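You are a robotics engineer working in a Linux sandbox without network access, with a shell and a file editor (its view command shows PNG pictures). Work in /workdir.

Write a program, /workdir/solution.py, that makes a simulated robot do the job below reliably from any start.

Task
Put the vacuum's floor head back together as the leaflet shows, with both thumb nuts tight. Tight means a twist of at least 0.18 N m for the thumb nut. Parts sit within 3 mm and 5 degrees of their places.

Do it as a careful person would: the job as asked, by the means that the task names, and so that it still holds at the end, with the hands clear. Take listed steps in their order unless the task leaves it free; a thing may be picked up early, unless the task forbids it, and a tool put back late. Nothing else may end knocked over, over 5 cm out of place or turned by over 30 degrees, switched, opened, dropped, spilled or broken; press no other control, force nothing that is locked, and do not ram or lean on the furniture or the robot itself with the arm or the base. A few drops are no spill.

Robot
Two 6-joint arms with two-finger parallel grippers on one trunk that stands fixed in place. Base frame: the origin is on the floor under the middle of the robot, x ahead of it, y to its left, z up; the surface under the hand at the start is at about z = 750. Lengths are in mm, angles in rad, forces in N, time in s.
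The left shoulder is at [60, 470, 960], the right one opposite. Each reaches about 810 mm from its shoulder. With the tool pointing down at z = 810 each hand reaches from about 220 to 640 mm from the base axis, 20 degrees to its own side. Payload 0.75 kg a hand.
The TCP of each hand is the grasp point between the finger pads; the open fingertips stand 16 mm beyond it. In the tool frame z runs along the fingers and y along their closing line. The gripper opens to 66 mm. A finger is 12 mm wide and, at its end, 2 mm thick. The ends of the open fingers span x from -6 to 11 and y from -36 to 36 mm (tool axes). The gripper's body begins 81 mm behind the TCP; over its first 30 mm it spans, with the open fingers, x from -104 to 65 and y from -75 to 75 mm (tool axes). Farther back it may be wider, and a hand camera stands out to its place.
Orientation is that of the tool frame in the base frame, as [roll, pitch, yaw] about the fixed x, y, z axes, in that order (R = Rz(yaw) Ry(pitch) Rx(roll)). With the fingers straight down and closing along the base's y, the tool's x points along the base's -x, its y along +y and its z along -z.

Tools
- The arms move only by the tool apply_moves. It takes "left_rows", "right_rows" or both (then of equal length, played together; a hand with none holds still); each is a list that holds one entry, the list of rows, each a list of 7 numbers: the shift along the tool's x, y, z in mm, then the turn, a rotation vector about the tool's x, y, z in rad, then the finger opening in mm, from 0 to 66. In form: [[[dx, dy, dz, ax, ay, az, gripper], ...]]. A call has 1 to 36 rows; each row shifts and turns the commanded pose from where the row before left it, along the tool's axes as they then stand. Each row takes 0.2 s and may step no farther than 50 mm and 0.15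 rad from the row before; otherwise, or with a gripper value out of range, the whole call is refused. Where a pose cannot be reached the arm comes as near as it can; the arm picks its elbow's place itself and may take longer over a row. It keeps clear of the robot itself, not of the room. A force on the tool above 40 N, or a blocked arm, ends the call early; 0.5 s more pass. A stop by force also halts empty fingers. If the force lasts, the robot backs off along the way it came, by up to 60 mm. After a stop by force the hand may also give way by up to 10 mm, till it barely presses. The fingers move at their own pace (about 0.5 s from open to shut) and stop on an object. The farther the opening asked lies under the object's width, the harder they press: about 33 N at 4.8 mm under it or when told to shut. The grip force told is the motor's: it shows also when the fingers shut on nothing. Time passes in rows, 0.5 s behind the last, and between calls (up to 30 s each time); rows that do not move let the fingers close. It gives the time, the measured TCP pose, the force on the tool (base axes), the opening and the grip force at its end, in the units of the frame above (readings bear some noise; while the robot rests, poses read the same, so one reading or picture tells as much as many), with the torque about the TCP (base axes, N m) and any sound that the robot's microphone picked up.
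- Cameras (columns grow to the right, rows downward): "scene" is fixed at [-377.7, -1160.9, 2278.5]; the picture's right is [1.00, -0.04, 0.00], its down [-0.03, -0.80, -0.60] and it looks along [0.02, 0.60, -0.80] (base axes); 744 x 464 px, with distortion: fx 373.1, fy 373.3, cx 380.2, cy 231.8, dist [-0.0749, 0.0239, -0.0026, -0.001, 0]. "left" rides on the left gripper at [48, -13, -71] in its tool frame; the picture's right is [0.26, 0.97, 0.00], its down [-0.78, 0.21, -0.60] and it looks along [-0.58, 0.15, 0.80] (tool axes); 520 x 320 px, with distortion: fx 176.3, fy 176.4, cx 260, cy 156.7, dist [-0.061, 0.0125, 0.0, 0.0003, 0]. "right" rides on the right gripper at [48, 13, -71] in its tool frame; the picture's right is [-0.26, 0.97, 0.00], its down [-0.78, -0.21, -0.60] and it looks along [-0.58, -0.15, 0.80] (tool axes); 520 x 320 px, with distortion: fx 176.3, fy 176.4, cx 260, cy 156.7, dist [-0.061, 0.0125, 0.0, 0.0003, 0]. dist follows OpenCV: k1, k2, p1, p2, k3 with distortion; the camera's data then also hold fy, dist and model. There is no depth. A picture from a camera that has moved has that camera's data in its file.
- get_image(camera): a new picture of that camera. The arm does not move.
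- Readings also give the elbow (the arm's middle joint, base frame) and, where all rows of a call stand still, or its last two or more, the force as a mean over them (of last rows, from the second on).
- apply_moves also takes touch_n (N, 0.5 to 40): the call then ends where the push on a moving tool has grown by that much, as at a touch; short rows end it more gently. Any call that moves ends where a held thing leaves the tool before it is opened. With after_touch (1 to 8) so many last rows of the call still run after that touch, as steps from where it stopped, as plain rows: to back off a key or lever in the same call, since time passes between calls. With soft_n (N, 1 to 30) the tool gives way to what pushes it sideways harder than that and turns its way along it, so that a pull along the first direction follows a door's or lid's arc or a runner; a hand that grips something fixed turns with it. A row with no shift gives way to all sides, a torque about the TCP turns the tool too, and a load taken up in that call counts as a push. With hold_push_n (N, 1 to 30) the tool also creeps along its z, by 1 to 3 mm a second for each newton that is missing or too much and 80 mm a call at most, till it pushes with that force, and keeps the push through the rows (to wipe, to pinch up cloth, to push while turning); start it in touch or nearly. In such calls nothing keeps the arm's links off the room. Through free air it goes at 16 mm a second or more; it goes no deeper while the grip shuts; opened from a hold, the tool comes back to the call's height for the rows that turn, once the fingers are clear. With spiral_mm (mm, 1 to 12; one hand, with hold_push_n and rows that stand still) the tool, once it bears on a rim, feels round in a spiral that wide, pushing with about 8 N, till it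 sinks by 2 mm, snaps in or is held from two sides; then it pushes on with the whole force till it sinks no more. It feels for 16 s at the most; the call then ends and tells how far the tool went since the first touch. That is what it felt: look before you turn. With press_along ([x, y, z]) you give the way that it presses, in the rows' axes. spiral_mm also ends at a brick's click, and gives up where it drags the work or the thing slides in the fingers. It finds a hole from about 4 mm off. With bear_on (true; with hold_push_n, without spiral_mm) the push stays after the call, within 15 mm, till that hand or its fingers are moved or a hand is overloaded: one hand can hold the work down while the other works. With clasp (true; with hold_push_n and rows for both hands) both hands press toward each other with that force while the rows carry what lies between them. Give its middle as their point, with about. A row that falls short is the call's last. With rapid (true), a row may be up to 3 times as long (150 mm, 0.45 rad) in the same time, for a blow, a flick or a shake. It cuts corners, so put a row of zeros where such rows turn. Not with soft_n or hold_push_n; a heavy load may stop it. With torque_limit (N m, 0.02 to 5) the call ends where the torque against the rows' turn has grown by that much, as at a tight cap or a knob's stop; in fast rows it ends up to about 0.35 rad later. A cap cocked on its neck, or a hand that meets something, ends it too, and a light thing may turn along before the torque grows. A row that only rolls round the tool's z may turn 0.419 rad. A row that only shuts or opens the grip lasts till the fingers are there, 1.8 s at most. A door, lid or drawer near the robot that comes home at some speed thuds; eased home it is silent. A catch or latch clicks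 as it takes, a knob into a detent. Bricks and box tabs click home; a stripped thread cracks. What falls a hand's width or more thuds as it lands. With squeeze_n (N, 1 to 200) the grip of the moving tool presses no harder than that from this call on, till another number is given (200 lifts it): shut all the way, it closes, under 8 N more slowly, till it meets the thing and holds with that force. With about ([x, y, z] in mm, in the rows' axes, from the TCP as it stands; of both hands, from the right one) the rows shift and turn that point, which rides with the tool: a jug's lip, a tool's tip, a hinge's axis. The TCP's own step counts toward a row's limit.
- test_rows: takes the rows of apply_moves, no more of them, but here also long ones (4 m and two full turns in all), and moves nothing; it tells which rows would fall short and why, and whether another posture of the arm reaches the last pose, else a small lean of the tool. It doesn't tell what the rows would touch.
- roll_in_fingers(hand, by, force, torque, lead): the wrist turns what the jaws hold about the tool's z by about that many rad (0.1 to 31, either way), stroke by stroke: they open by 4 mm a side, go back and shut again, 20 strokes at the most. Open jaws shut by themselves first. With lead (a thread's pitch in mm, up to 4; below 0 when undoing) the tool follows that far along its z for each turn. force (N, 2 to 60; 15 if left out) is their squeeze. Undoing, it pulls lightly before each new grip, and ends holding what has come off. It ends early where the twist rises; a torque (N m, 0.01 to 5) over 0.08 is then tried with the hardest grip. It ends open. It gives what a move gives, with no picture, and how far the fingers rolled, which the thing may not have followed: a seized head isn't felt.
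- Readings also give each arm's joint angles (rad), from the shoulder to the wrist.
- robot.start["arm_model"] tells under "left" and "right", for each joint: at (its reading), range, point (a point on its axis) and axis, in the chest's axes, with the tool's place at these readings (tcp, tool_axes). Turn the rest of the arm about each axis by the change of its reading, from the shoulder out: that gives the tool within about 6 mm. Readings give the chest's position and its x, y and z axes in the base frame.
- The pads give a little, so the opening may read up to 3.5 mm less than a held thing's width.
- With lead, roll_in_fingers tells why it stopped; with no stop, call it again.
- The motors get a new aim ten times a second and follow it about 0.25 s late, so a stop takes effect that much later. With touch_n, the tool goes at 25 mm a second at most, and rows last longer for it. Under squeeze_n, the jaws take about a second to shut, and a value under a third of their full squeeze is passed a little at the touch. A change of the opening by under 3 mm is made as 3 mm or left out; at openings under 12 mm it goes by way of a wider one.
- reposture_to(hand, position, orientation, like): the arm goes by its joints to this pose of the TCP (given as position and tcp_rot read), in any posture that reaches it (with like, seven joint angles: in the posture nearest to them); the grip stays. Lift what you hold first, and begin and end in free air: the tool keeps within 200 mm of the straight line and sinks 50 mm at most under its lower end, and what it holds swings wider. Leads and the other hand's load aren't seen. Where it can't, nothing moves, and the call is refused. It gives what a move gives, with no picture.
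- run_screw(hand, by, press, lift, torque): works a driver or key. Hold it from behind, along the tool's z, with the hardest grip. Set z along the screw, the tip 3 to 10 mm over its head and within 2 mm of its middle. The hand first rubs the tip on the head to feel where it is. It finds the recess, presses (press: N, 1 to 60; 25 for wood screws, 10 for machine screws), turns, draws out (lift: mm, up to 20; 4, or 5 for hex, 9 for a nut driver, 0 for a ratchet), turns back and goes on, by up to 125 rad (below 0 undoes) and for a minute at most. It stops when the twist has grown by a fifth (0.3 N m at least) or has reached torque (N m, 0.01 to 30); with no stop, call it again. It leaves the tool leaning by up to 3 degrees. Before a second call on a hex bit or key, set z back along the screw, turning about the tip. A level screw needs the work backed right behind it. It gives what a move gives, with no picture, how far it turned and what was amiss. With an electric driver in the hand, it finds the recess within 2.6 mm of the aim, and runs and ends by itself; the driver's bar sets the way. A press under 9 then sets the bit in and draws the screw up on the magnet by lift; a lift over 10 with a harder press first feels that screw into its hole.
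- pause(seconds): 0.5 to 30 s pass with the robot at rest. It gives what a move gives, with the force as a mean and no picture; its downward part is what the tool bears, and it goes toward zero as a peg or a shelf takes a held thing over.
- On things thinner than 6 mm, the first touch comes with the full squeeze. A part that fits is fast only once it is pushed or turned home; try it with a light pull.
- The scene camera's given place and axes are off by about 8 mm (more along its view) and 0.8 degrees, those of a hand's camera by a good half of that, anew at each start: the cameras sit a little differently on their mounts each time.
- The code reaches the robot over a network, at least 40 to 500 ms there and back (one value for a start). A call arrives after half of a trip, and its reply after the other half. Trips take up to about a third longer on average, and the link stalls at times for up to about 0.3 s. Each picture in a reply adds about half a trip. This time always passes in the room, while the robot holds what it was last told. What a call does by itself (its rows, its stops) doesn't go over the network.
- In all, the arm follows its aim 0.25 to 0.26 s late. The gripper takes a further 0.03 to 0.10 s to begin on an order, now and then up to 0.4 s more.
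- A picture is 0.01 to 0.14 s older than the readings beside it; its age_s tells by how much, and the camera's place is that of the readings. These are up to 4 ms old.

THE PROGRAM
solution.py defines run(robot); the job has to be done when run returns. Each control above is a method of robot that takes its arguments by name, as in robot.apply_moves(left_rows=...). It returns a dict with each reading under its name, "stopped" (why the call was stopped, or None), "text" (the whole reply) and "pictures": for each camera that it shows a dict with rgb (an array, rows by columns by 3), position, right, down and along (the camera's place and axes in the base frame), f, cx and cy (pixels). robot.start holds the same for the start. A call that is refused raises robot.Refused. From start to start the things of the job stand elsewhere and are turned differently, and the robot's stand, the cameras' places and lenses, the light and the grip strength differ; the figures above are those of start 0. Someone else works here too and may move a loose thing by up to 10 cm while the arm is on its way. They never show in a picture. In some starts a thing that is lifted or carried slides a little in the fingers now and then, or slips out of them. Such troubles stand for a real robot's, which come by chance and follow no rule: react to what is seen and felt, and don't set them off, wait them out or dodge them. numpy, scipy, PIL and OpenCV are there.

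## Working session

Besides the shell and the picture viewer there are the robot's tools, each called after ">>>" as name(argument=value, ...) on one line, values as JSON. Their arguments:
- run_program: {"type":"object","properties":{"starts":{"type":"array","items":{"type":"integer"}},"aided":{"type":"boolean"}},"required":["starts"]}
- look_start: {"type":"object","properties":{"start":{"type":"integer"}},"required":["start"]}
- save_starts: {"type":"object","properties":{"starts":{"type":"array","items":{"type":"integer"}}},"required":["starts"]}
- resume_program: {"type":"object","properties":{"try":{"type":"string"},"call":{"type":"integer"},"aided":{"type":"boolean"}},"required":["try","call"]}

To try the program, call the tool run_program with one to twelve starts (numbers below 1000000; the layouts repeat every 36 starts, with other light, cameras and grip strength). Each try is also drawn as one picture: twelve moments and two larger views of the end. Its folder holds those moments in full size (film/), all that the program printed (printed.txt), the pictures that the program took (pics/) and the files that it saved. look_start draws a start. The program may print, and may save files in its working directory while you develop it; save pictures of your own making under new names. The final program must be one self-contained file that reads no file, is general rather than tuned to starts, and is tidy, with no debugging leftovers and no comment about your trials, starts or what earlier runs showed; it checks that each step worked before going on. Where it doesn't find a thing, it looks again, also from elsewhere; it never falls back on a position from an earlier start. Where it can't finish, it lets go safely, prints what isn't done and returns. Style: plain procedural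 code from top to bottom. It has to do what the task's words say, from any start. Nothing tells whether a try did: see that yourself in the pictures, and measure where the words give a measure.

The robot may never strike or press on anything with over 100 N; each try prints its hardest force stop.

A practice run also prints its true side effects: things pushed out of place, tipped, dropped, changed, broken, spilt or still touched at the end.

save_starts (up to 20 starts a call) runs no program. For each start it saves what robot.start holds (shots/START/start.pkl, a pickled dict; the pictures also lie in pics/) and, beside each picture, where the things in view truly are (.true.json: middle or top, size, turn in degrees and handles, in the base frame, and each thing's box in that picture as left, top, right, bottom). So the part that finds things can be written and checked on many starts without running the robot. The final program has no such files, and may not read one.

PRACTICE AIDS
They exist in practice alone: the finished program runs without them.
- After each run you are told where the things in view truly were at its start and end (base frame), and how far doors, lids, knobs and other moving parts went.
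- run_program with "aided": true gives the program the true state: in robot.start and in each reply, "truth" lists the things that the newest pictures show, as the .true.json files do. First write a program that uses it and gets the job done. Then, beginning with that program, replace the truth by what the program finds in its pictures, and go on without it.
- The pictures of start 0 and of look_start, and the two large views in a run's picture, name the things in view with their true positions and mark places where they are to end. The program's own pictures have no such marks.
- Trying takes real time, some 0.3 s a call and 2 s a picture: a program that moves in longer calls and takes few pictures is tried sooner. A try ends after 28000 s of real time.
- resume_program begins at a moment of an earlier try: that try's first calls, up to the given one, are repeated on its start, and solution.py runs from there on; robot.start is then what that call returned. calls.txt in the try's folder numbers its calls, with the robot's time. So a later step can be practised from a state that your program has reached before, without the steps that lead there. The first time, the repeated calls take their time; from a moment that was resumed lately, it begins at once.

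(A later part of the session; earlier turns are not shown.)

```bash
cd /workdir; cat src/g_plan.py src/i_board.py; cat tr.py
```

```text
# ---------------------------------------------------------------- planning a grip

BOARD = box(-190, 190, -440, 440, -9, 0)
FIXTURES = [*both_sides((-106, -94, 100, 138, 0, 8), (-106, -80, 126, 138, 0, 8),  # the housing's nest
                        (31, 43, 100, 138, 0, 8), (10, 43, 126, 138, 0, 8)),
            cylinder(19, 30, 94, ALONG_X, (0, 20), sides=12),  # the housing's neck
            *[box(x - 3, x + 3, y - 6, y + 6, 0, 5) for x in (-14, 14) for y in (225, 365)],  # chocks
            *[box(x - 3, x + 3, y - 12, y + 12, 0, 5) for x in (-95, -125) for y in (-210, -290)],
            *[box(x0, x1, y - 5, y + 5, 0, z) for x0, x1, z in ((-15, 25, 19), (45, 105, 9)) for y in (-220, -370)]]
# How far each kind of part stands out under the shape that is fitted to its edges.
UNDERSIZE = {"block": .6, "wheel": .5, "roller": 1.8, "nut": 0, "plate": 2.3}


def clearance(points, but=None):
    """How far each point is from the parts and fixtures."""
    room = -depth_in(FIXTURES, points)
    for part in [S.housing, *S.parts]:
        form = SHAPES[part.kind]
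        if part is not but and norm(points - part.T[:3, 3]).min() < form.size + 40:
            room = np.minimum(room, -depth_in(form.solids, carry(inv(part.T), points)))
    return room


def gripper(opening):
    """Points on the fingers and on the front of the gripper's body, about the fingertips."""
    back = np.array([0, 3, 6, 10, 14, 19, 24, 30, 37, 45, 55, 66.])[:, None, None]
    x, y = np.linspace(0, 1, 5)[:, None], np.linspace(0, 1, 3)
    finger = np.stack(np.broadcast_arrays(-4.5 - .37 * back + x * (9.5 + .57 * back),
                                          opening / 2 + .1 * back + y * (2 + .33 * back), -back), -1).reshape(-1, 3)
    body = np.mgrid[-107:63:13, -75:76:15, -97:-96].reshape(3, -1).T
    camera = np.mgrid[28:69:10, -35:36:14, -78:-77].reshape(3, -1).T
    return np.r_[finger, finger * [1, -1, 1], body, camera]


def finger_room(T, opening, part):
    """How much room the gripper has at T, leaving aside the part that it takes."""
    points = carry(T, gripper(opening))
    floor = np.minimum(points[:, 2] + 9, -depth_in([BOARD], points)).min()
    return clearance(points, part).min() if floor > 1.2 else 0


def level(v):
    return unit(np.cross(Z, v) + 1e-6 * X)


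def holds(part):
    """Where a part can be gripped: point, closing line, width, depth past the point, and if that suits its seat."""
    middle, (x, y, z) = part.T[:3, 3], part.T[:3, :3].T
    if part.kind == "block":
        return [(middle, x, 12, 8, True), (middle, x, 12, -4, False), (middle, y, 47, 0, False),
                (middle, y, 47, -9 * abs(z[2]), False)]
    if part.kind == "wheel":
        return [(middle, x, 14, -9, True), (middle, level(x), 40, 1, False)]
    if part.kind == "roller":
        return [(middle + along * x, level(x), 30, 1, abs(along) < 20) for along in (0, 15, -15, 35, -35)]
    if part.kind == "plate":
        return [(carry(part.T, (13, 0, 0)), y, 28, 2.6, True)]
    across = level(z)
    return ([(middle, turn(a * z) @ across, 26, 3, True) for a in np.arange(6) * np.pi / 6]
            + [(middle, across, 26, -1, False), (middle, z, 12, -4, False)])


def variety(count):
    """Random costs that grow with each mishap, so that a step is not tried the same way over and over."""
    return .4 * max(0, S.mishaps - 1) * np.random.default_rng(S.mishaps).random(count)


def grasps(part):
    """All ways to take a part that an arm reaches with room for the fingers, the easiest first."""
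    found = []
    for rank, (point, closing, width, depth, seats) in enumerate(holds(part)):
        if abs(closing[2]) > .3:
            continue
        for lean in np.arange(-7, 8) * np.pi / 28:
            z = turn(lean * closing) @ unit(closing * closing[2] - Z)
            for y in (closing, -closing):
                T = pose(point + depth * z, np.c_[np.cross(y, z), y, z])
                hands = [hand for hand in HANDS if reaches(hand, T, before(T), shifted(T, 30 * Z))]
                for spare in (18, 10, 6) if hands else ():
                    opening = min(66, width + spare)
                    room = finger_room(T, opening, part)
                    if room > 1.5:
                        cost = 4 * abs(lean) + 3 / min(room, 8) + 6 / spare + rank * (part.kind != "nut") / 2
                        found += [SimpleNamespace(hand=hand, T=T, opening=opening, width=width, seats=seats,
                                                  cost=cost + strain(hand, T)) for hand in hands]
                        break
    for grasp, extra in zip(found, variety(len(found))):
        grasp.cost += 2 * extra
    return sorted(found, key=lambda grasp: grasp.cost)


def before(T):
    """The pose from which the fingers go in to T."""
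    return backed(T, max(45, (58 - T[2, 3]) / -T[2, 2]))


def grip_of(part, tip):
    """The part's pose about the fingertips; a round part is turned in itself so that it counts as upright."""
    grip = inv(tip) @ part.T
    up = -grip[2, :3]
    if part.kind in ("wheel", "roller"):
        return grip @ pose(R=turn(np.arctan2(-up[1], up[2]) * X))
    if part.kind == "nut" and up[2] < 0:
        return grip @ pose(R=DOWN)
    return grip


def upright(part):
    """The part's pose, turned in itself as by grip_of."""
    return pose(R=DOWN) @ grip_of(part, pose(R=DOWN))


def headings(kind):
    """The turns about z that leave a part looking the same."""
    return {"plate": [0], "nut": np.arange(12) * np.pi / 6}.get(kind, [0, np.pi])


def seating(hand, kind, grip, seat):
    """The strain and the pose of the easiest way into a seat for a part that is held so; or None."""
    options = []
    for yaw in headings(kind):
        T = seat.T @ flat(0, 0, 0, yaw)
        tip = S.housing.T @ T @ inv(grip)
        lean = np.arccos(min(1, -tip[2, 2]))
        if lean < {"nut": .25, "block": .3}.get(kind, .5) and reaches(hand, tip, shifted(tip, 40 * Z)):
            options.append((strain(hand, tip), T))
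    return min(options, key=lambda option: option[0], default=None)


def resting_poses(part, grip, opening):
    """Poses in which a held part may be let go, with what each costs: upright, on its side, or just as it hangs."""
    turns = [(0, np.eye(3)), (9, DOWN @ grip[:3, :3])]
    if part.kind == "block":
        turns += [(0, turn(a * Y)) for a in (.12, -.12, np.pi / 2, -np.pi / 2)]
    poses = []
    for cost, R in turns:
        tip = pose(R=R) @ inv(grip)
        height = max(-(SHAPES[part.kind].hull @ R[2]).min() + UNDERSIZE[part.kind],
                     2 - carry(tip, gripper(opening))[:, 2].min())
        if tip[2, 2] < -.65:
            poses.append((cost + 7 * np.arccos(np.clip(R[2, 2], -1, 1)) + 2 * (1 + tip[2, 2]), pose(height * Z, R)))
    return poses


def can_be_righted(block, T):
    """Whether a block that lies on its side at T can be gripped at the slant from which a hand stands it up."""
    z = -unit(Z + T[:3, 2])
    tip = pose(T[:3, 3], np.c_[np.cross(level(z), z), level(z), z])
    near = [shifted(at, by * level(level(z))) for at in (tip, before(tip), shifted(tip, 70 * Z)) for by in (-10, 10)]
    return any(reaches(hand, *near) for hand in HANDS) and finger_room(tip, 65, block) > 8


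def free_place(hand, part, grip, opening, taker):
    """A free place on the mat where a held part can be put down, best within the taker's reach."""
    spots = np.array([(x, y, 0.) for x in (-160, -145, -130, -70, -30, 10, 60, 110) for y in np.arange(-380, 381, 20)])
    room = np.min([clearance(spots + height * Z, part) for height in (3, 15)], 0)
    takes = np.array([reaches(taker, downward(spot), downward(spot + 60 * Z)) for spot in spots])
    costs = (20 * ~takes + norm(spots - part.T[:3, 3]) / 300 + 60 / np.clip(room, 1, 45) + (spots[:, 0] < -150) / 4
             + variety(len(spots)))
    poses, form = resting_poses(part, grip, opening), SHAPES[part.kind]
    best = [i for i in np.argsort(costs) if room[i] > 20][:None if part is S.held else 80]
    options = [(costs[i] + cost, spots[i], rest) for i in best for cost, rest in poses]
    for cost, spot, rest in sorted(options, key=lambda option: option[0]):
        places = [flat(*spot, yaw) @ rest for yaw in np.arange(8) * np.pi / 4]
        places = [T for T in places if reaches(hand, T @ inv(grip), before(T @ inv(grip)))]
        if part.kind == "block" and abs(rest[2, 2]) < .01:
            places = [T for T in places if can_be_righted(part, T)]
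        for T in sorted(places, key=lambda T: strain(hand, T @ inv(grip))):
            points = carry(T, form.points[::5])
            if (clearance(points, part).min() > 6 and np.all(np.abs(points[:, :2]) < [182, 432])
                    and finger_room(T @ inv(grip), opening, part) > 5):
                return cost + strain(hand, T @ inv(grip)), T
    return None


def plan(part, seat):
    """A grasp that takes the part straight to its seat; failing that, one that takes it to a better place."""
    options = grasps(part)
    direct = []
    for grasp in [grasp for grasp in options if seat and grasp.seats and grasp.hand in seat.hands]:
        found = seating(grasp.hand, part.kind, grip_of(part, grasp.T), seat)
        if found and found[0] < 3:
            direct.append((grasp.cost + found[0], grasp))
    if direct:
        best = min(direct, key=lambda option: option[0])[1]
        best.direct = True
        return best
    best = None
    for grasp in options:
        if best is not None and grasp.cost > best.total - 1.3:
            break
        taker = seat.hands[0] if seat else grasp.hand
        found = free_place(grasp.hand, part, grip_of(part, grasp.T), grasp.opening, taker)
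        if found and (best is None or grasp.cost + found[0] < best.total):
            best, grasp.total, grasp.direct, grasp.taker = grasp, grasp.cost + found[0], False, taker
    if best is None:
        raise Trouble(f"there is no way to take the {part.kind}")
    return best


# ---------------------------------------------------------------- sliding the board

def shove(hand, way, down, slack):
    """Moves the fingertips by way, bearing down with down N; after some slack the board comes along."""
    start, ahead, gone = tip_at(hand), 0, 0
    try:
        while gone < norm(way) - 10 and ahead < gone + 90:
            target = min(ahead, norm(way))
            q = joints_for(hand, shifted(start, unit(way) * target))
            force = (10 + (ahead - target) / 4) * unit(way) - down * Z
            command(hand, q + slopes(hand, q)[:, :3] @ force / STIFFNESS, step=.02)
            ahead, gone = ahead + 8, gap(start, tip_at(hand))[:3] @ unit(way)
            down -= .7 * max(0, S.reply[hand + "_ft_force"][2] - 13)
        say("shove", ahead, G(start, tip_at(hand)), np.round(S.reply[hand + "_mean force"]))
        relax(hand)
    finally:
        moved = gap(start, tip_at(hand))[:3] - slack * unit(way)
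        S.cal[:2] += (turn(S.cal[3] * Z) @ moved)[:2]
        S.astray = True


def best_haul(way):
    """Which hand grips the housing's near wall, and where, so that the board veers least as it is drawn by way."""
    options = []
    for hand in HANDS:
        for y in np.arange(-90, 91, 10):
            for lean in (0, .1, .2, .3):
                for yaw in (np.pi / 2, -np.pi / 2):
                    T = downward(carry(S.housing.T, (-88, y, 10)), yaw, -lean * SIDE[hand] * X)
                    if reaches(hand, T, before(T), shifted(T, way)) and finger_room(T, 24, S.housing) > 4:
                        veer, across = abs(np.cross(T[:3, 3], way)[2]) / 320 ** 2, way[1] * SIDE[hand] < -35
                        options.append((10 * veer + across + lean + .05 * abs(joints_for(hand, T)[5]),
                                        len(options), hand, T))
    if not options:
        raise Trouble("the housing is out of reach")
    return min(options)[2:]


def haul_board(goal):
    """Draws the board to its goal; only a part of the way if that runs across the arm, which is soft sideways."""
    way = turn(-S.cal[3] * Z) @ np.r_[goal - S.cal[:2], 0]
    hand, T = best_haul(way)
    if way[0] < -80 and way[1] * SIDE[hand] < -35:
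        way = way * [.5, 0, 0]
        hand, T = best_haul(way)
    say("haul", hand, way, T[:3, 3], T[:3, 2])
    S.grip[hand] = 24
    travel(hand, before(T))
    look(hand)
    glide(hand, before(T), backed(T, 12), speed=50)
    settle(hand, T[:3, 3], 1.5)
    if not 1 < jaws(hand, 0) < 10:
        raise Trouble("the fingers missed the housing's wall")
    shove(hand, way, 5, 2)
    jaws(hand, 20)
    glide(hand, raised(hand, backed(tip_at(hand), 50), 0), speed=50)
    find_board(hand)


def push_board(way):
    """Pushes the board along x or y, with the shut fingertips on the mat against the housing."""
    along = unit(way)
    aside = np.clip(wrap(S.cal[3] - S.home[2]) * 240 ** 2 / norm(way), -80, 80)
    place = carry(S.housing.T, (-102, aside, 4) if along[0] else (-5, -137 * along[1], 4))
    way = way + 22 * along
    options = []
    for hand in HANDS:
        for yaw in np.arange(4) * np.pi / 2:
            for lean in (.3, .4, .5, .6):
                T = downward(place, yaw, lean * np.cross(along, Z))
                if (reaches(hand, T, before(T), shifted(T, way), before(shifted(T, way)))
                        and finger_room(shifted(T, 7 * along), 0, None) > 1):
                    options.append((strain(hand, T) + strain(hand, shifted(T, way)) + lean, len(options), hand, T))
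    if not options:
        raise Trouble("the housing is out of reach")
    _, _, hand, T = min(options)
    say("push", hand, way, T[:3, 3], T[:3, 2])
    S.grip[hand] = 0
    travel(hand, before(T))
    look(hand)
    glide(hand, backed(T, 12), speed=50)
    creep(hand, T[:3, 3], 1)
    shove(hand, way, 6, 14)
    S.grip[hand] = 0
    glide(hand, raised(hand, before(tip_at(hand)), 0), speed=50)
    find_board(hand)


def return_board():
    """Pushes the board back in short stages, in which it cannot veer far, and stops a little short."""
    for _ in range(8):
        way = turn(-S.cal[3] * Z) @ np.r_[S.home[:2] - [14, 0] - S.cal[:2], 0]
        say("return", way, S.cal[3] - S.home[2])
        if abs(way[1]) > 18:
            push_board(way[1] * Y)
        elif way[0] > 16:
            push_board(way[0] / np.ceil(way[0] / 60) * X)
        else:
            break
    if norm(S.home[:2] - S.cal[:2]) > 42:
        raise Trouble("the board is not back in its place")


# trace: replay a run with its own solution.py and print tip poses for a range of calls
import sys,glob,pickle,importlib.util,numpy as np,io,contextlib
from rp import Fake
run,a,b=sys.argv[1],int(sys.argv[2]),int(sys.argv[3])
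sp=importlib.util.spec_from_file_location('m',glob.glob(f'/workdir/runs/{run}*/solution.py')[0]); m=importlib.util.module_from_spec(sp); sp.loader.exec_module(m)
m.dump=lambda:None; m.checkpoint=lambda *n:None; out=sys.stdout; old=m.read
def read(r):
    old(r); S=m.S; n=getattr(S.robot,'n',0)
    if a<=n<=b and S.out:
        h=S.out; T=m.tip_at(h); P=T@S.held.grip if S.held else T
        print(n,h[0],'tip',T[:3,3].round(1),'held',(m.inv(S.housing.T)@P)[:3,3].round(1),'z',T[:3,2].round(2),'F',np.round(r[h+'_ft_force']),'q',S.q[h].round(2),'w',S.width[h],file=out)
m.read=read
with contextlib.redirect_stdout(io.StringIO()):
    try: m.run(Fake(run,b+1))
    except KeyboardInterrupt as e: print(e,file=out)
```

```bash
cd /workdir; python tr.py 056_start149 204 214; grep -n "roller" runs/056_start149/trace.txt | head; cat src/c_cam.py
```

```text
204 l tip [ 38.5 375.9  17.3] held [ 38.3 376.3  17.3] z [-0.01  0.   -1.  ] F [-8.  3.  1.] q [-0.23  0.51  1.79  0.06  0.89  0.65] w 47.8
205 l tip [ 36.7 375.9  15.2] held [ 36.5 376.3  15.2] z [-0.01  0.   -1.  ] F [ 5. -0.  0.] q [-0.23  0.51  1.8   0.06  0.88  0.65] w 47.8
206 l tip [ 36.7 375.9  15.2] held [ 36.5 376.3  15.2] z [-0.01  0.   -1.  ] F [4. 1. 1.] q [-0.23  0.51  1.8   0.06  0.87  0.65] w 30.6
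207 l tip [ 35.9 375.   73.6] held [ 35.3 375.8  74.4] z [-0.01 -0.   -1.  ] F [ 1.  1. -7.] q [-0.23  0.39  1.77  0.06  1.03  0.65] w 30.6
209 l tip [ 22.4 325.5  86.9] held [ 22.2 326.5  87. ] z [-0.  0. -1.] F [0. 0. 1.] q [-0.36  0.36  1.76  0.06  1.05  0.64] w 0.0
210 l tip [ 22.4 325.5  86.9] held [ 22.4 325.9  86.9] z [-0.  0. -1.] F [1. 0. 0.] q [-0.36  0.36  1.76  0.06  1.05  0.64] w 0.0
211 l tip [ 22.4 325.5  86.9] held [ 22.4 325.9  86.9] z [-0.  0. -1.] F [ 0. -1. -0.] q [-0.36  0.36  1.76  0.06  1.05  0.64] w 0.0
212 l tip [ 22.  325.7  87. ] held [ 21.9 326.1  87. ] z [-0.  0. -1.] F [-1.  0. -0.] q [-0.36  0.36  1.77  0.06  1.05  0.63] w 10.0
213 l tip [ 21.3 325.5 131. ] held [ 21.3 325.9 131. ] z [-0.01  0.01 -1.  ] F [ 0.  0. -5.] q [-0.36  0.3   1.7   0.06  1.19  0.64] w 10.0
214 l tip [ 36.8 376.3 148.6] held [ 36.6 376.7 148.6] z [ 0.01 -0.   -1.  ] F [ 0. -1. -4.] q [-0.23  0.26  1.69  0.06  1.22  1.4 ] w 66.0
end of log
7:[55] found roller [ 34.3 375.3  15.7] [-0.01 -0.    1.  ] 0.81
26:[138]    refit roller [2.  1.5 0.5] [ 3. -3. -1.] 0.65 572
59:[194] seat roller [ 98.46 376.86  -8.     0.  ]
60:[198]    refit roller [-0.2  0.2 -0.2] [ 2.  1. -2.] 0.90 121
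62:[206] took roller left True [-0.2  0.7 -0.2] [  1. -12.  -2.] width 30.6
63:[208]    held roller [ 0.2  0.2 -0.7] [-2. -3. -1.] 0.82 108
86:Mishap: a roller is nowhere to be seen.
106:Mishap: a roller is nowhere to be seen.
126:Mishap: a roller is nowhere to be seen.
146:Mishap: a roller is nowhere to be seen.
# ---------------------------------------------------------------- the hand cameras

def project(view, points, cam=None):
    """The pixels at which points are seen."""
    cam = view.cam if cam is None else cam
    p = (points - cam[:3, 3]) @ cam[:3, :3]
    x, y = p[..., 0] / np.maximum(p[..., 2], .01), p[..., 1] / np.maximum(p[..., 2], .01)
    k, r2 = view.dist, np.minimum(x * x + y * y, 5)
    radial = 1 + r2 * (k[0] + r2 * (k[1] + r2 * k[4]))
    x, y = np.clip(x, -20, 20), np.clip(y, -20, 20)
    u = x * radial + 2 * k[2] * x * y + k[3] * (r2 + 2 * np.minimum(x * x, 5))
    v = y * radial + 2 * k[3] * x * y + k[2] * (r2 + 2 * np.minimum(y * y, 5))
    return np.stack([view.K[0, 2] + view.K[0, 0] * u, view.K[1, 2] + view.K[1, 1] * v], -1)


def rays(view, pixels):
    """The directions of pixels in the camera's axes, with z = 1."""
    xy = cv2.undistortPointsIter(np.array(pixels, float).reshape(-1, 1, 2), view.K, view.dist,
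                                 None, None, (3, 20, 1e-6)).reshape(-1, 2)
    return np.c_[xy, np.ones(len(xy))]


def sample(image, pixels, outside=None):
    """The image's values at any array of pixels."""
    row = np.asarray(pixels, np.float32).reshape(-1, 2)
    padded = np.r_[row, np.zeros((256 - len(row) % 256, 2), np.float32)].reshape(-1, 256, 2)
    border = dict(borderMode=cv2.BORDER_REPLICATE) if outside is None else dict(borderValue=outside)
    values = cv2.remap(image, padded, None, cv2.INTER_LINEAR, **border)
    return values.reshape(-1, *image.shape[2:])[:len(row)].reshape(*np.shape(pixels)[:-1], *image.shape[2:])


def outline(view, bodies, cam=None):
    """A picture that is 1 where any of the convex bodies, each given by its corners, is seen."""
    cam = view.cam if cam is None else cam
    image = np.zeros(view.rgb.shape[:2], np.uint8)
    for corners in bodies:
        i, j = np.triu_indices(len(corners), 1)
        t = np.linspace(0, 1, 9 if len(corners) < 30 else 3)[:, None, None]
        points = (corners[i] + t * (corners[j] - corners[i])).reshape(-1, 3)
        points = points[(points - cam[:3, 3]) @ cam[:3, 2] > 3]
        if len(points):
            hull = cv2.convexHull(np.round(project(view, points, cam) * 8).astype(np.int32))
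            cv2.fillConvexPoly(image, hull, 1, shift=3)
    return image


# One finger about the middle of its tip, y outward: a wedge and the knuckle below the camera.
FINGER = [np.array([(-4.5, 0, 0), (5, 0, 0), (-4.5, 2, 0), (5, 2, 0), (-29, 7, -66), (-29, 28, -66),
                    (16, 26, -56), (15, 5, -52), (16, 9, -91), (-24, 9, -91), (16, 30, -91)], float),
          np.array([(16 + 8.5 * np.cos(a), y, -67 + 8.5 * np.sin(a))
                    for a in np.arange(10) * np.pi / 5 for y in (7, 27)])]
# Its three straight edges against the background, each with a direction that leaves the finger.
FINGER_EDGES = [((5.1, 2.1, 0), (11.2, 15.5, -31), X, 14), ((-4.5, 0, 0), (-25.35, 5.7, -56), -X, 14),
                ((2.7, 0, 0), (-2.1, 0, 0), Z, 4)]


def fingers(width):
    return [(corners + [0, width / 2, 0]) * [1, side, 1] for side in (1, -1) for corners in FINGER]


def find_mount(hand, views):
    """Measures how the camera sits on its mount from the open fingers: dark, and of one colour in all pictures."""
    grey = cv2.GaussianBlur(np.mean([view.rgb.mean(2) for view in views], 0), (0, 0), .7)
    changing = cv2.GaussianBlur(ramp(np.ptp([view.rgb @ [1., 0, -1] for view in views], 0), 10, 45), (0, 0), .7)
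    points, along, away, share = [], [], [], []
    for side in (1, -1):
        for a, b, out, count in FINGER_EDGES:
            a, b = [(np.array(p) + [0, S.width[hand] / 2, 0]) * [1, side, 1] for p in (a, b)]
            points += [a + t * (b - a) for t in np.linspace(.08, 1, count)]
            along, away, share = along + [unit(b - a)] * count, away + [out] * count, share + [1 / count] * count
    points, view = np.array(points), views[0]

    def seen(error, shift=0):
        return project(view, points + shift, nudge(S.mount[hand], error))

    error = np.zeros(6)
    normal = unit((seen(error, .2 * np.array(along)) - seen(error))[:, ::-1] * [1, -1])
    normal *= np.sign(((seen(error, .2 * np.array(away)) - seen(error)) * normal).sum(1))[:, None]
    shifts, shade, scores = np.mgrid[-17:18, -17:18, -19:20].reshape(3, -1).T, np.log(grey + 60) + changing, []
    for batch in np.array_split(shifts, 20):
        pixels = seen(error, -batch[:, None])
        contrast = sample(shade, pixels + 1.5 * normal) - sample(shade, pixels - 1.5 * normal)
        scores.extend(np.clip(contrast, -1, 1.2) @ share)
    error[:3] = shifts[np.argmax(scores)]
    spread = np.array([4, 4, 4, .006, .006, .006])
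    for reach in (3, 2, 1.5):
        steps = np.arange(-reach - 1, reach + 1.01, .125)
        profile = sample(grey, seen(error)[:, None] + steps[:, None] * normal[:, None])
        rise = profile[:, 16:] - profile[:, :-16]
        found = seen(error) + steps[8 + rise.argmax(1), None] * normal
        weight = np.clip(rise.max(1) / 15, 0, 1) / .4
        best = least_squares(lambda e: np.r_[((seen(e) - found) * normal).sum(1) * weight, e / spread],
                             error, x_scale=spread, loss="cauchy")
        error = best.x
    part = MOUNT[hand]
    S.cal[part], S.cov[part], S.cov[:, part] = error, 0, 0
    S.cov[part, part] = np.linalg.inv(best.jac.T @ best.jac + np.diag(spread ** -2.) / 2)


MAT = np.array([184., 434])  # half sizes of the mat within the board's wooden rim


def mat_lines():
    """The mat's grid lines and outline in short pieces: points on each, the way across it, and which are outline."""
    pieces = [(at * across + (start + np.linspace(1.5, 23.5, 12))[:, None] * along, across * (-1) ** (at < 0),
               abs(at) == half)
              for across, along, half, length in ((X, Y, *MAT), (Y, X, *MAT[::-1]))
              for at in [*np.arange(-400, 401, 50), -half, half] if abs(at) <= half
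              for start in np.arange(-425, 425, 25) if abs(start + 12.5) + 12.5 < length]
    return [np.array(column) for column in zip(*pieces)]


LINES, ACROSS, RIM = mat_lines()


def rough_camera(view, cov):
    """The camera's pose, within cov of its guess, that best explains where mat, wood and red housing are seen."""
    pixels = 6 * np.argwhere(view.free[::6, ::6] > 0)[:, ::-1]
    colour, ray = sample(view.smooth, pixels) + 10, rays(view, pixels).astype(np.float32)
    warm = np.clip((np.log(colour[:, 0] / colour[:, 2]) - .27) / .12, -1, 1)
    mat = np.where(warm > 0, -warm, -warm * (np.abs(colour[:, 1] - 112) < 70))
    if landmark() is S.housing:
        red = np.where(colour[:, 0] > 2 * colour[:, 1:].max(1), 2, -np.abs(mat) * .7)
    else:
        red = np.where(colour[:, 0] > 2.6 * colour[:, 2], 2, np.maximum(mat, 0))

    def scores(errors):
        d = (Rotation.from_rotvec(errors[:, 3:]).as_matrix() @ view.cam[:3, :3]).astype(np.float32) @ ray.T
        place = (view.cam[:3, 3] + errors[:, :3]).astype(np.float32)[..., None]
        slope = d[:, :2] / np.maximum(-d[:, 2:], .05)

        def inside(x, z, half):
            hit = place[:, :2] + slope * (place[:, 2:] - z)
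            return np.clip(np.minimum(half[0] - np.abs(hit[:, 0] - x), half[1] - np.abs(hit[:, 1])) / 5 + .5, 0, 1)

        housing = np.maximum.reduce([inside(-32, 0, (60, 125)), inside(-32, 30, (60, 125)), inside(-64, 40, (28, 125))])
        return (inside(0, 0, MAT.astype(np.float32)) * (1 - housing)) @ mat + housing @ red

    dice, weight = np.random.default_rng(0), np.linalg.inv(cov)
    errors = dice.multivariate_normal(np.zeros(6), 1.5 * cov, 300 + 20 * int(min(np.sqrt(cov[0, 0]), 100)))
    for _ in range(16):
        total = np.concatenate([scores(errors[i:i + 200]) for i in range(0, len(errors), 200)])
        best = errors[np.argsort(((errors @ weight) * errors).sum(1) - total)[:20]]
        errors = np.r_[best[:5], dice.multivariate_normal(best[:10].mean(0), 1.6 * np.cov(best.T), 150)]
    return nudge(view.cam, best[0])


def peaks(profiles):
    """For the inner steps of profiles taken in half pixels: how far off the peak lies, and if it is one."""
    left, at, right = profiles[:, :-2], profiles[:, 1:-1], profiles[:, 2:]
    offsets = np.clip(.25 * (left - right) / np.minimum(left - 2 * at + right, -1e-6), -.5, .5)
    return offsets, (at >= right) & (at > left)


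def lines_seen(view, cam):
    """Looks across the pieces of the mat's lines in half pixels. Gives at each step where the line lies
    and how clear it is, and how the pieces' pixels move with the camera."""
    pixels, way = project(view, LINES, cam), unit(LINES - cam[:3, 3])
    seen = (sample(view.mat, pixels, 0) > .99) & (way @ cam[:3, 2] > .4) & (way[..., 2] < -.35)
    ok = (seen.sum(1) >= 6) & (RIM | (norm(LINES[:, 6] - cam[:3, 3]) < 480))
    points, pixels, weights = LINES[ok], pixels[ok], seen[ok] / seen[ok].sum(1, keepdims=True)
    normals = unit(np.gradient(pixels, axis=1)[..., ::-1] * [1, -1])
    normals *= np.sign(((project(view, points + ACROSS[ok, None], cam) - pixels) * normals).sum(2))[..., None]
    J = np.stack([(((project(view, points, nudge(cam, 1e-4 * e)) - pixels) * normals).sum(2) * weights).sum(1) / 1e-4
                  for e in np.eye(6)], 1)
    steps = np.arange(-25, 25.1, .5)
    grey = cv2.GaussianBlur(view.rgb.mean(2), (0, 0), .8)
    grey = sample(grey, pixels[:, :, None] + steps[:, None] * normals[:, :, None])
    grey, squares = [(values * weights[..., None]).sum(1) for values in (grey, grey ** 2)]
    left, at, right = grey[:, :-12], grey[:, 6:-6], grey[:, 12:]
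    ridge, ground = at - (left + right) / 2, 20 + (left + right) / 2
    even = (squares - grey ** 2)[:, 6:-6] < (.08 * ground) ** 2
    clear = np.clip((ridge - .3 * np.abs(left - right)) / ground * 70 - .4, 0, 1) * even * (ridge < .5 * ground)
    rise = grey[:, 8:-4] - grey[:, 4:-8]
    clear = np.where(RIM[ok, None], np.clip(rise / ground * 5 - .3, 0, 1), clear)
    offsets, highest = peaks(np.where(RIM[ok, None], rise, ridge))
    return steps[7:-7] + offsets, clear[:, 1:-1] * highest, J, RIM[ok]


def best_shift(clear, J, cov):
    """The error, of about the covariance cov, that moves most points onto clear marks; J tells how they move."""
    clear, middle = np.pad(clear.astype(np.float32), ((0, 0), (8, 8))), clear.shape[1] // 2 + 8
    dice, weight = np.random.default_rng(0), np.linalg.inv(cov)
    errors = np.r_[np.zeros((1, 6)), dice.normal(size=(3000, 6)) @ np.linalg.cholesky(cov).T]
    for blur, keep in ((2, 60), (1.4, 60), (1.1, 20), (.8, 5), (.6, 1)):
        support = np.minimum(cv2.GaussianBlur(clear, (17, 1), 2 * blur) * blur * 5, 1)
        columns = np.clip(np.round(2 * errors @ J.T + middle).astype(int), 0, 2 * middle)
        scores = support[np.arange(len(J)), columns].mean(1) - .004 * ((errors @ weight) * errors).sum(1)
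        best = errors[np.argsort(-scores)[:keep]]
        stride = np.linalg.cholesky(np.linalg.inv(9 * weight + 2 * J.T @ J / len(J) / blur ** 2))
        errors = np.r_[best, np.repeat(best, 900 // keep, 0) + dice.normal(size=(900, 6)) @ stride.T]
    return best[0]


def nearest_marks(offsets, clear, reach):
    """For each point the offset and the clearness of the best mark nearby."""
    nearest = np.arange(len(clear)), (clear * np.exp(-.5 * (offsets / (.6 * reach)) ** 2)).argmax(1)
    return offsets[nearest], clear[nearest]


def fit_mat(view, cam, cov, pixels=None):
    """The camera's pose by the mat's lines, within cov of the guess cam and, if given, within so many pixels.

    Gives the pose, its information matrix, how many pieces bear it out and what share they are."""
    _, clear, J, _ = lines_seen(view, cam)
    if len(J) < 5:
        return cam, np.eye(6), 0, 0
    weight = np.linalg.inv(cov) + (J.T @ J / len(J) / pixels ** 2 if pixels else 0)
    error = best_shift(clear, J, np.linalg.inv(weight))
    for reach in (3, 2, 1.5, 1.5, 1.5):
        offsets, clear, J, rim = lines_seen(view, nudge(cam, error))
        off, clear = nearest_marks(offsets, clear, reach)
        JW = J.T * clear / (1 + (off / (.4 * reach)) ** 2) ** 2 / (np.where(rim, 1, .25) * reach) ** 2
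        information = JW @ J + np.diag([1e-4] * 3 + [1] * 3)
        measured = error + np.linalg.solve(information, JW @ off)
        error = np.linalg.solve(information + weight, information @ measured)
    borne = clear * np.exp(-(off / .8) ** 2)
    return nudge(cam, measured), information, borne.sum(), borne.sum() / max(len(J), 1)


def camera_at(hand, q, cal):
    return tip_at(hand, q, cal) @ mount(hand, cal)


def camera_slopes(hand, q, cal):
    """How the camera's pose changes with each number of the calibration."""
    cam, J = camera_at(hand, q, cal), np.zeros((6, len(cal)))
    for i in np.r_[0:4, OFFSETS[hand], MOUNT[hand]]:
        J[:, i] = gap(cam, camera_at(hand, q, cal + 1e-4 * np.eye(len(cal))[i])) / 1e-4
    return J


def learn(view, cam, information):
    """Updates the calibration (a Kalman filter) with one measured pose of a camera."""
    noise = np.linalg.inv(information) + np.diag([.1 ** 2] * 3 + [.0004 ** 2] * 3)
    cal = S.cal
    for _ in range(3):
        J = camera_slopes(view.hand, view.q, cal)
        gain = S.cov @ J.T @ np.linalg.inv(J @ S.cov @ J.T + noise)
        cal = S.cal + gain @ (gap(camera_at(view.hand, view.q, cal), cam) + J @ (cal - S.cal))
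    S.cal, S.cov = cal, S.cov - gain @ J @ S.cov
    S.cov = (S.cov + S.cov.T) / 2


def loosen_board(by):
    """Lets the calibration expect that the board has moved by about so much."""
    S.cov[:4, :4] += np.diag([by, by, 0, by / 400]) ** 2


def camera_of(picture):
    u, _, v = np.linalg.svd(np.array([picture["right"], picture["down"], picture["along"]]).T)
    return pose(picture["position"], u @ v)


def photograph(hand):
    picture = S.robot.get_image(camera=hand)["pictures"][hand]
    K = np.array([[picture["f"], 0, picture["cx"]], [0, picture.get("fy", picture["f"]), picture["cy"]], [0, 0, 1]])
    q = backward(hand, camera_of(picture) @ inv(TIP @ S.mount[hand]))
    return SimpleNamespace(hand=hand, q=q, K=K, dist=np.array(picture.get("dist", [0] * 5), float),
                           rgb=picture["rgb"], width=S.width[hand])


def mask_fingers(view):
    covered = cv2.dilate(outline(view, fingers(view.width), mount(view.hand)), np.ones((5, 5), np.uint8))
    view.free = view.mat = np.pad(1 - covered[3:-3, 3:-3], 3)
    view.smooth = cv2.GaussianBlur(view.rgb.astype(np.float32), (0, 0), .6)


def mask_parts(view):
    """Keeps the search for the mat's lines to where nothing stands on it."""
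    if S.held is not None and S.out == view.hand:
        S.held.T = tip_at(view.hand, view.q) @ S.held.grip
    covered = outline(view, [carry(part.T, SHAPES[part.kind].hull) for part in [S.housing, *S.parts]]
                      + [solid.corners for solid in FIXTURES])
    view.mat = view.free * (1 - cv2.dilate(covered, np.ones((7, 7), np.uint8)))


def locate(view):
    """Finds where over the board the camera was, and learns from it."""
    hand = view.hand
    joints, moved = OFFSETS[hand], np.minimum(np.abs(view.q - S.looked[hand]), .5)
    S.cov[joints, joints] += np.diag(.0005 ** 2 + (.002 * moved) ** 2)
    S.looked[hand] = view.q
    loosen_board(.15)
    guess, J = camera_at(hand, view.q, S.cal), camera_slopes(hand, view.q, S.cal)
    cov, slid = J @ S.cov @ J.T, J[:, :4] @ np.diag([4, 4, .5, .01]) ** 2 @ J[:, :4].T
    view.cam, view.located = guess, False
    lost = np.trace(cov[:3, :3]) > 50
    if lost:
        view.cam = rough_camera(view, cov)
    mask_parts(view)
    if S.held is None or S.held.kind != "plate":
        cam, information, count, share = fit_mat(view, view.cam, 2 * cov + slid, 5 * lost)
        miss = gap(guess, cam)
        odd = miss @ np.linalg.solve(cov + np.linalg.inv(information), miss)
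        spy(view, lost, miss, count, share, information, odd)
        view.located = count * share > 9 or count > 6 and share > .2 and odd < 40
        if view.located and odd > 40:
            loosen_board(norm(miss[:2]))
            S.cov[joints, joints] += np.eye(6) * (norm(miss[3:]) / 2) ** 2
        if view.located:
            learn(view, cam, information)
    view.cam = camera_at(hand, view.q, S.cal)
    view.tip = view.cam @ inv(mount(hand))
    return view


def look(hand):
    view = photograph(hand)
    mask_fingers(view)
    return locate(view)


def vantage(hand, place, distance, yaw=0., pixel_row=-.5, tilt=0.):
    """The pose from which the camera sees place over the fingertips, as steeply as the arm can."""
    eye = mount(hand) @ pose(distance * unit(np.array([0, pixel_row, 1])))
    for lean in np.radians(np.arange(0, 50, 4)):
        T = downward((0, 0, 0), yaw, (lean + tilt) * outward(hand, np.array(place, float)))
        T = shifted(T, place - (T @ eye)[:3, 3])
        if reaches(hand, T) and joints_for(hand, T)[2] > .6:
            return T
    return None
```

```bash
cd /workdir; cat mkfinal.py; python mkfinal.py solution.py; wc solution.py; grep -n "say(\|note(\|spy(\|G(\|open(\|pickle\|truth" solution.py; cat src/d_model.py src/e_find.py
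```

```text
import glob,re,ast,sys,collections
parts=[]
for f in sorted(glob.glob('/workdir/src/[a-z]_*.py')):
    parts.append('\n'.join(l.rstrip() for l in open(f).read().strip().split('\n') if not re.match(r'\s*(say|note|spy)\(',l)))
text='\n\n\n'.join(parts)+'\n'
tree=ast.parse(text); open(sys.argv[1] if len(sys.argv)>1 else '/workdir/final.py','w').write(text)
loads=collections.Counter(n.id for n in ast.walk(tree) if isinstance(n,ast.Name) and isinstance(n.ctx,ast.Load))
import builtins
top=set()
for n in tree.body:
    names=[n.name] if isinstance(n,(ast.FunctionDef,ast.ClassDef)) else [m.id for t in n.targets for m in ast.walk(t) if isinstance(m,ast.Name)] if isinstance(n,ast.Assign) else [(a.asname or a.name).split('.')[0] for a in n.names] if isinstance(n,(ast.Import,ast.ImportFrom)) else []
    top|=set(names)
    for k in names:
        if not loads[k] and k!='run': print('unused',k)
for n in tree.body:
    if isinstance(n,ast.FunctionDef):
        st={m.id for m in ast.walk(n) if isinstance(m,ast.Name) and isinstance(m.ctx,ast.Store)}|{m.arg for m in ast.walk(n) if isinstance(m,ast.arg)}|{m.name for m in ast.walk(n) if isinstance(m,(ast.FunctionDef,ast.ExceptHandler)) and m is not n}
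        ld={m.id for m in ast.walk(n) if isinstance(m,ast.Name) and isinstance(m.ctx,ast.Load)}
        if st-ld-{'_'}: print('unused in',n.name,st-ld-{'_'})
        if ld-st-top-set(dir(builtins)): print('UNDEFINED in',n.name,ld-st-top-set(dir(builtins)))
        if st&top: print('shadows in',n.name,st&top)
for i,l in enumerate(text.split('\n')):
    if len(l)>120: print(i+1,len(l),l)
print(len(text.split('\n')),'lines')
1918 lines
 1917 12319 88691 solution.py
# ---------------------------------------------------------------- the parts' shapes

def prism(corners, low, high, axes=(0, 1, 2), smooth=False):
    """A convex solid: its face planes, its corners, and its edges with the normals on both sides."""
    A, count = np.eye(3)[list(axes)], len(corners)
    foot, top = [np.c_[corners, np.full(count, z)] @ A for z in (low, high)]
    normals = unit(np.c_[(np.roll(corners, -1, 0) - corners)[:, ::-1] * [1, -1], np.zeros(count)]) @ A
    edges = []
    for i in range(count):
        edges += [(foot[i - 1], foot[i], normals[i - 1], -A[2], False),
                  (top[i - 1], top[i], normals[i - 1], A[2], False),
                  (foot[i], top[i], normals[i - 1], normals[i], smooth)]
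    planes = np.r_[np.c_[normals, (normals * foot).sum(1)], [[*-A[2], -low], [*A[2], high]]]
    return SimpleNamespace(planes=planes, corners=np.r_[foot, top], edges=edges)


def box(x0, x1, y0, y1, z0, z1):
    y0, y1 = sorted((y0, y1))
    return prism(np.array([(x0, y0), (x1, y0), (x1, y1), (x0, y1)], float), z0, z1)


def cylinder(radius, low, high, axes=(0, 1, 2), centre=(0, 0), sides=24):
    angles = np.arange(sides) * 2 * np.pi / sides
    return prism(centre + radius * np.c_[np.cos(angles), np.sin(angles)], low, high, axes, smooth=True)


def depth_in(solids, points):
    """How far points lie inside the solids; below zero outside."""
    return np.max([(solid.planes[:, 3] - points @ solid.planes[:, :3].T).min(-1) for solid in solids], 0)


def shape(solids, spacing):
    """A union of solids, with points along those of their edges that are edges of the whole."""
    edges = [edge for solid in solids for edge in solid.edges]
    counts = [max(1, int(norm(edge[1] - edge[0]) / spacing)) for edge in edges]
    a, b, one, two, smooth = [np.repeat([edge[k] for edge in edges], counts, 0) for k in range(5)]
    points = a + np.concatenate([(np.arange(count) + .5) / count for count in counts])[:, None] * (b - a)
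    buried = sum(depth_in(solids, points + .15 * (i * one + j * two)) > 0 for i, j in ((1, 1), (1, -1), (-1, 1)))
    keep = (buried == 0) | (buried == 2) & ~smooth
    corners = np.vstack([solid.corners for solid in solids])
    return SimpleNamespace(solids=solids, hull=corners[ConvexHull(corners).vertices], size=norm(points).max(),
                           points=points[keep], along=unit(b - a)[keep], one=one[keep], two=two[keep],
                           smooth=smooth[keep], hollow=buried[keep] == 2)


def both_sides(*boxes):
    return [box(x0, x1, side * y0, side * y1, z0, z1) for x0, x1, y0, y1, z0, z1 in boxes for side in (1, -1)]


ALONG_X = (1, 2, 0)
SHAPES = {
    "housing": shape([box(-90.2, 30.1, -125.1, 125.1, 0, 4.2), box(-90.2, -86, -125.1, 125.1, 4.2, 39.6),
                      box(-38, -33.9, -125.1, 125.1, 4.2, 39.6), box(-33.9, 30.1, -80.6, 80.6, 4.2, 30),
                      *both_sides(*[(x0, x1, y0, y1, 4.2, 39.6) for x0, x1 in ((-86, -82.2), (-41.8, -38))
                                    for y0, y1 in ((107, 109.9), (122.9, 125.1))]),
                      *both_sides((-33.9, 30.1, 116, 125.1, 4.2, 30), (-33.9, -24, 89.3, 107.3, 4.2, 30),
                                  (20, 30.1, 89.3, 107.3, 4.2, 30)),
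                      *both_sides(*[(x0, x1, y0, y1, 4.2, z) for y0, y1 in ((80.6, 89.3), (107.3, 116))
                                    for x0, x1, z in ((-33.9, -5.5, 30), (-5.5, 1.5, 23), (1.5, 30.1, 30))]),
                      *[cylinder(2.9, 30, 44.5, centre=(-2, y), sides=12) for y in (52.3, -52.3)]], 3),
    "block": shape([box(-5.8, 5.8, -23.45, 23.45, -17.4, -1.8), *both_sides((-5.8, 5.8, 4.7, 23.45, -1.8, 17.4))], 2),
    "roller": shape([cylinder(13.7, -102.7, 102.7, ALONG_X), cylinder(3.9, -119.9, 119.9, ALONG_X, sides=12)], 3),
    "wheel": shape([cylinder(19.5, -6.5, 6.5, ALONG_X), cylinder(13, -6.9, 6.9, ALONG_X),
                    cylinder(2.8, -15.8, 15.8, ALONG_X, sides=12)], 2),
    "plate": shape([box(-60.3, -47.7, -125.2, 125.2, 6, 6.5), box(-16.3, .1, -125.2, 125.2, 6, 6.5),
                    box(-3, .1, -125.2, 125.2, -4.7, 6), box(.1, 60.3, -88, 88, -4.7, -4.2),
                    box(.1, 57.2, -14, 14, -4.2, 5.6),
                    *both_sides((-47.7, -16.3, 31.7, 38.3, 6, 6.5), (-47.7, -16.3, 101.9, 125.2, 6, 6.5),
                                (.1, 60.3, 108.4, 125.2, -4.7, -4.2), (.1, 6.5, 88, 108.4, -4.7, -4.2),
                                (50, 60.3, 88, 108.4, -4.7, -4.2)),
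                    *[cylinder(3.5, -4.5, -4, centre=(28.1, y), sides=12) for y in (52, -52)]], 3),
    "nut": shape([cylinder(12.85, -6, 5.8), cylinder(2.9, -6.2, 6, sides=12)], 2)}


# ---------------------------------------------------------------- fitting shapes to pictures

def hidden(solids, eye, points):
    """Which points cannot be seen from eye for the solids between."""
    way, result = unit(eye - points), np.zeros(len(points), bool)
    for solid in solids:
        slope = way @ solid.planes[:, :3].T + 1e-9
        reach = (solid.planes[:, 3] - .05 - points @ solid.planes[:, :3].T) / slope
        result |= np.where(slope < 0, reach, .4).max(1).clip(.4) < np.where(slope > 0, reach, 1e9).min(1)
    return result


def edges_seen(view, kind, T, nearby=()):
    """The points on a part's edges that a picture should show, their pixels and the normals there."""
    form, eye = SHAPES[kind], carry(inv(T), view.cam[:3, 3])
    one, two = [((eye - form.points) * normal).sum(1) > 0 for normal in (form.one, form.two)]
    ok = np.where(form.smooth, one != two, one | two | form.hollow)
    points = carry(T, form.points)
    pixels = project(view, points)
    along = project(view, points + .5 * form.along @ T[:3, :3].T) - pixels
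    ok &= (sample(view.free, pixels, 0) > .99) & (norm(along) > .1) & (carry(inv(view.cam), points)[:, 2] > 20)
    ok[ok] = ~hidden(form.solids, eye, form.points[ok])
    for other in nearby:
        back = inv(other.T)
        ok[ok] = ~hidden(SHAPES[other.kind].solids, carry(back, view.cam[:3, 3]), carry(back, points[ok]))
    return points[ok], pixels[ok], unit(along[ok])[:, ::-1] * [1, -1]


def edges_across(view, pixels, normals, reach):
    """Looks along the normals in half pixels; gives at each step where its edge lies and how clear it is."""
    steps = np.arange(-reach - 1, reach + 1.01, .5)
    profile = sum(sample(view.smooth, (pixels + aside * normals[:, ::-1] * [1, -1])[:, None]
                         + steps[:, None] * normals[:, None]) for aside in (-1.2, 0, 1.2)) / 3
    slope = norm(profile[:, 2:] - profile[:, :-2])
    offsets, highest = peaks(slope)
    contrast = slope[:, 1:-1] / (40 + profile[:, 2:-2].mean(2))
    return steps[2:-2] + offsets, np.sqrt(np.clip((contrast - .02) / .2, 0, 1)) * highest


def pixel_slopes(view, points, normals, frame):
    """How far the pixels move along their normals as the points shift and turn with frame."""
    pixels = project(view, points)
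    J = np.stack([((project(view, points + .1 * axis) - pixels) * normals).sum(1) / .1 for axis in frame[:3, :3].T], 1)
    return np.c_[J, np.cross(carry(inv(frame), points), J)]


def search(kind, T, views, spread, nearby, frame, reach=22):
    """The shift and turn in frame's axes, of about the size spread, that lays most edges on the pictures'."""
    clear, J = [], []
    for view in views:
        points, pixels, normals = edges_seen(view, kind, T, nearby)
        if len(points):
            clear.append(edges_across(view, pixels, normals, reach)[1])
            J.append(pixel_slopes(view, points, normals, frame))
    if not J:
        return np.zeros(6)
    every = sum(map(len, J)) // 400 + 1
    clear, J = np.vstack(clear)[::every].astype(np.float32), np.vstack(J)[::every]
    dice = np.random.default_rng(0)
    errors = np.r_[np.zeros((1, 6)), dice.normal(size=(3000, 6)) * spread]
    for blur, keep in ((1.4, 60), (1.1, 20), (.8, 5), (.6, 1)):
        support = np.minimum(cv2.GaussianBlur(clear, (13, 1), 2 * blur) * blur * 5, 1)
        columns = np.clip(np.round(2 * (errors @ J.T + reach)).astype(int), 0, 4 * reach)
        scores = support[np.arange(len(J)), columns].mean(1) - .006 * norm(errors / spread) ** 2
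        best = errors[np.argsort(-scores)[:keep]]
        stride = np.minimum(np.array(spread) / 3, .7 * blur / (np.sqrt((J ** 2).mean(0)) + 1e-9))
        errors = np.r_[best, np.repeat(best, 900 // keep, 0) + dice.normal(size=(900, 6)) * stride]
    return best[0]


def fit(kind, T, views, spread, nearby=(), frame=None):
    """Fits a part's edges to the pictures. spread is how far it may shift and turn in frame's axes.

    Gives the pose, the share of its edges that the pictures bear out, and how many points were seen."""
    frame, spread = pose(T[:3, 3]) if frame is None else frame, np.maximum(spread, 1e-5)
    held, error = inv(frame) @ T, search(kind, T, views, spread, nearby, frame)
    for reach in (3, 2, 1.5, 1.5, 1.5):
        moved = frame @ pose(error[:3], turn(error[3:]))
        H, g, borne, count = np.diag(spread ** -2), -error / spread ** 2, 0, 0
        for view in views:
            points, pixels, normals = edges_seen(view, kind, moved @ held, nearby)
            if len(points) < 5:
                continue
            off, clear = nearest_marks(*edges_across(view, pixels, normals, reach), reach)
            J = pixel_slopes(view, points, normals, pose(moved[:3, 3], frame))
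            JW = J.T * clear / (1 + (off / (.4 * reach)) ** 2) ** 2 / (.25 * reach ** 2)
            H, g = H + JW @ J, g + JW @ off
            borne, count = borne + (clear * np.exp(-off ** 2)).sum(), count + len(points)
        error = error + np.linalg.solve(H, g)
    return frame @ pose(error[:3], turn(error[3:])) @ held, borne / max(count, 1), count


# ---------------------------------------------------------------- measuring what lies on the board

# The share of a part's edges that the pictures must bear out for it to count as seen.
SEEN = {"housing": .45, "plate": .55, "roller": .5, "nut": .5, "wheel": .4, "block": .52}
IN_NEST = [2.5, 1.5, 0, 0, 0, .01]
LOOKOUTS = ((-30, 170, -1.57), (-40, 100, -.5), (-100, 60, 0), (-30, 60, -1.57), (-80, 260, -1.2))


def others(part):
    return [other for other in [S.housing, *S.parts]
            if other is not part and norm(other.T[:3, 3] - part.T[:3, 3]) < 300]


def measure_ends(roller, views):
    """Corrects the roller's place along its axis by where its orange ends, which its edges tell less well."""
    T, shifts = upright(roller), np.arange(-30, 30.1, .25)
    across = np.array([.5, 1, 1.5, 2, 5, 10])
    scores = np.zeros(len(shifts))
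    for view in views:
        eye = carry(inv(T), view.cam[:3, 3])
        lines = np.array([13.7 * turn(a * X) @ unit(eye * [0, 1, 1]) for a in (-.3, 0, .3)])
        for end in (-1, 1):
            along = shifts[:, None] + end * (102.3 + np.r_[-across, across])
            pixels = project(view, carry(T, along[..., None] * X + lines[:, None, None]))
            if end * eye[0] < 95 and sample(view.free, pixels[:, len(shifts) // 2], 0).min() > .99:
                colour = sample(view.smooth, pixels)
                orange = (colour[..., 1] - colour[..., 2]).max(0)
                scores += orange[:, :len(across)].mean(1) - orange[:, len(across):].mean(1)
    say("ends", shifts[scores.argmax()], scores.max())
    if scores.max() > 25:
        roller.T = T @ flat(shifts[scores > .85 * scores.max()].mean(), 0)


def refit(part, views, spread):
    """Measures a part anew; True if the pictures show it about where it was thought to be."""
    T, share, count = fit(part.kind, part.T, views, spread, others(part))
    if share < SEEN[part.kind] + .15:
        farther = fit(part.kind, part.T, views, 3 * np.array(spread), others(part))
        T, share, count = farther if farther[1] > max(share, SEEN[part.kind]) + .05 else (T, share, count)
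    note("refit", part, T, share, count, views)
    seen = share > SEEN[part.kind] and count > 15
    if seen:
        part.T = T
        if part.kind == "roller":
            measure_ends(part, views)
    return seen


def landmark():
    """The housing; or the sole plate, once that covers it."""
    return next((part for part in S.parts if part.kind == "plate" and part is not S.held
                 and norm(part.T[:2, 3] - [-30, 0]) < 80), S.housing)


def measure_housing(views):
    """Measures where the housing lies in its nest; the parts that are in it go along."""
    mark = landmark()
    if not mark.done:
        return
    T, share, count = fit(mark.kind, flat(-2, 0) @ mark.place, views, IN_NEST, others(mark))
    note("housing", mark, T, share, count, views)
    if share < SEEN["housing"] or count < 15:
        S.astray = True
        raise Trouble("the housing is not seen in its nest")
    T = T @ inv(mark.place)
    for part in [S.housing, *S.parts]:
        if part.done:
            part.T = T @ part.place


def view_of(hand, place, distance, yaw):
    """A list with a picture of a place on the board; an empty one if the arm cannot get there."""
    T = vantage(hand, place, distance, yaw * SIDE[hand])
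    if T is None:
        return []
    S.grip[hand] = S.grip[hand] if S.held else 66
    travel(hand, T)
    return [look(hand)]


def measure_mount(hand):
    poses = [vantage(hand, (x, y * SIDE[hand], 0), 300, yaw * SIDE[hand]) for x, y, yaw in LOOKOUTS]
    views = []
    for T in [T for T in poses if T is not None][::-1]:
        travel(hand, T)
        views.append(photograph(hand))
    find_mount(hand, views)


def find_board(hand):
    """Finds the board by its mat, and makes sure by the housing that it is not off by a square of the grid."""
    mark = landmark()
    loosen_board(20 * S.astray)
    for x, y, yaw in LOOKOUTS:
        known = S.cal.copy(), S.cov.copy()
        views = view_of(hand, (x, y * SIDE[hand], 0), 300, yaw)
        if views and views[0].located:
            shares = [fit(mark.kind, shifted(mark.T, off * Y), views, IN_NEST, others(mark))[1] for off in (0, 50, -50)]
            say("board", hand, S.cal[:4], shares)
            if shares[0] > max(SEEN[mark.kind], *shares[1:]):
                S.astray = False
                return measure_housing(views)
        S.cal, S.cov = known
    raise Trouble("the board with the housing is not found")
```

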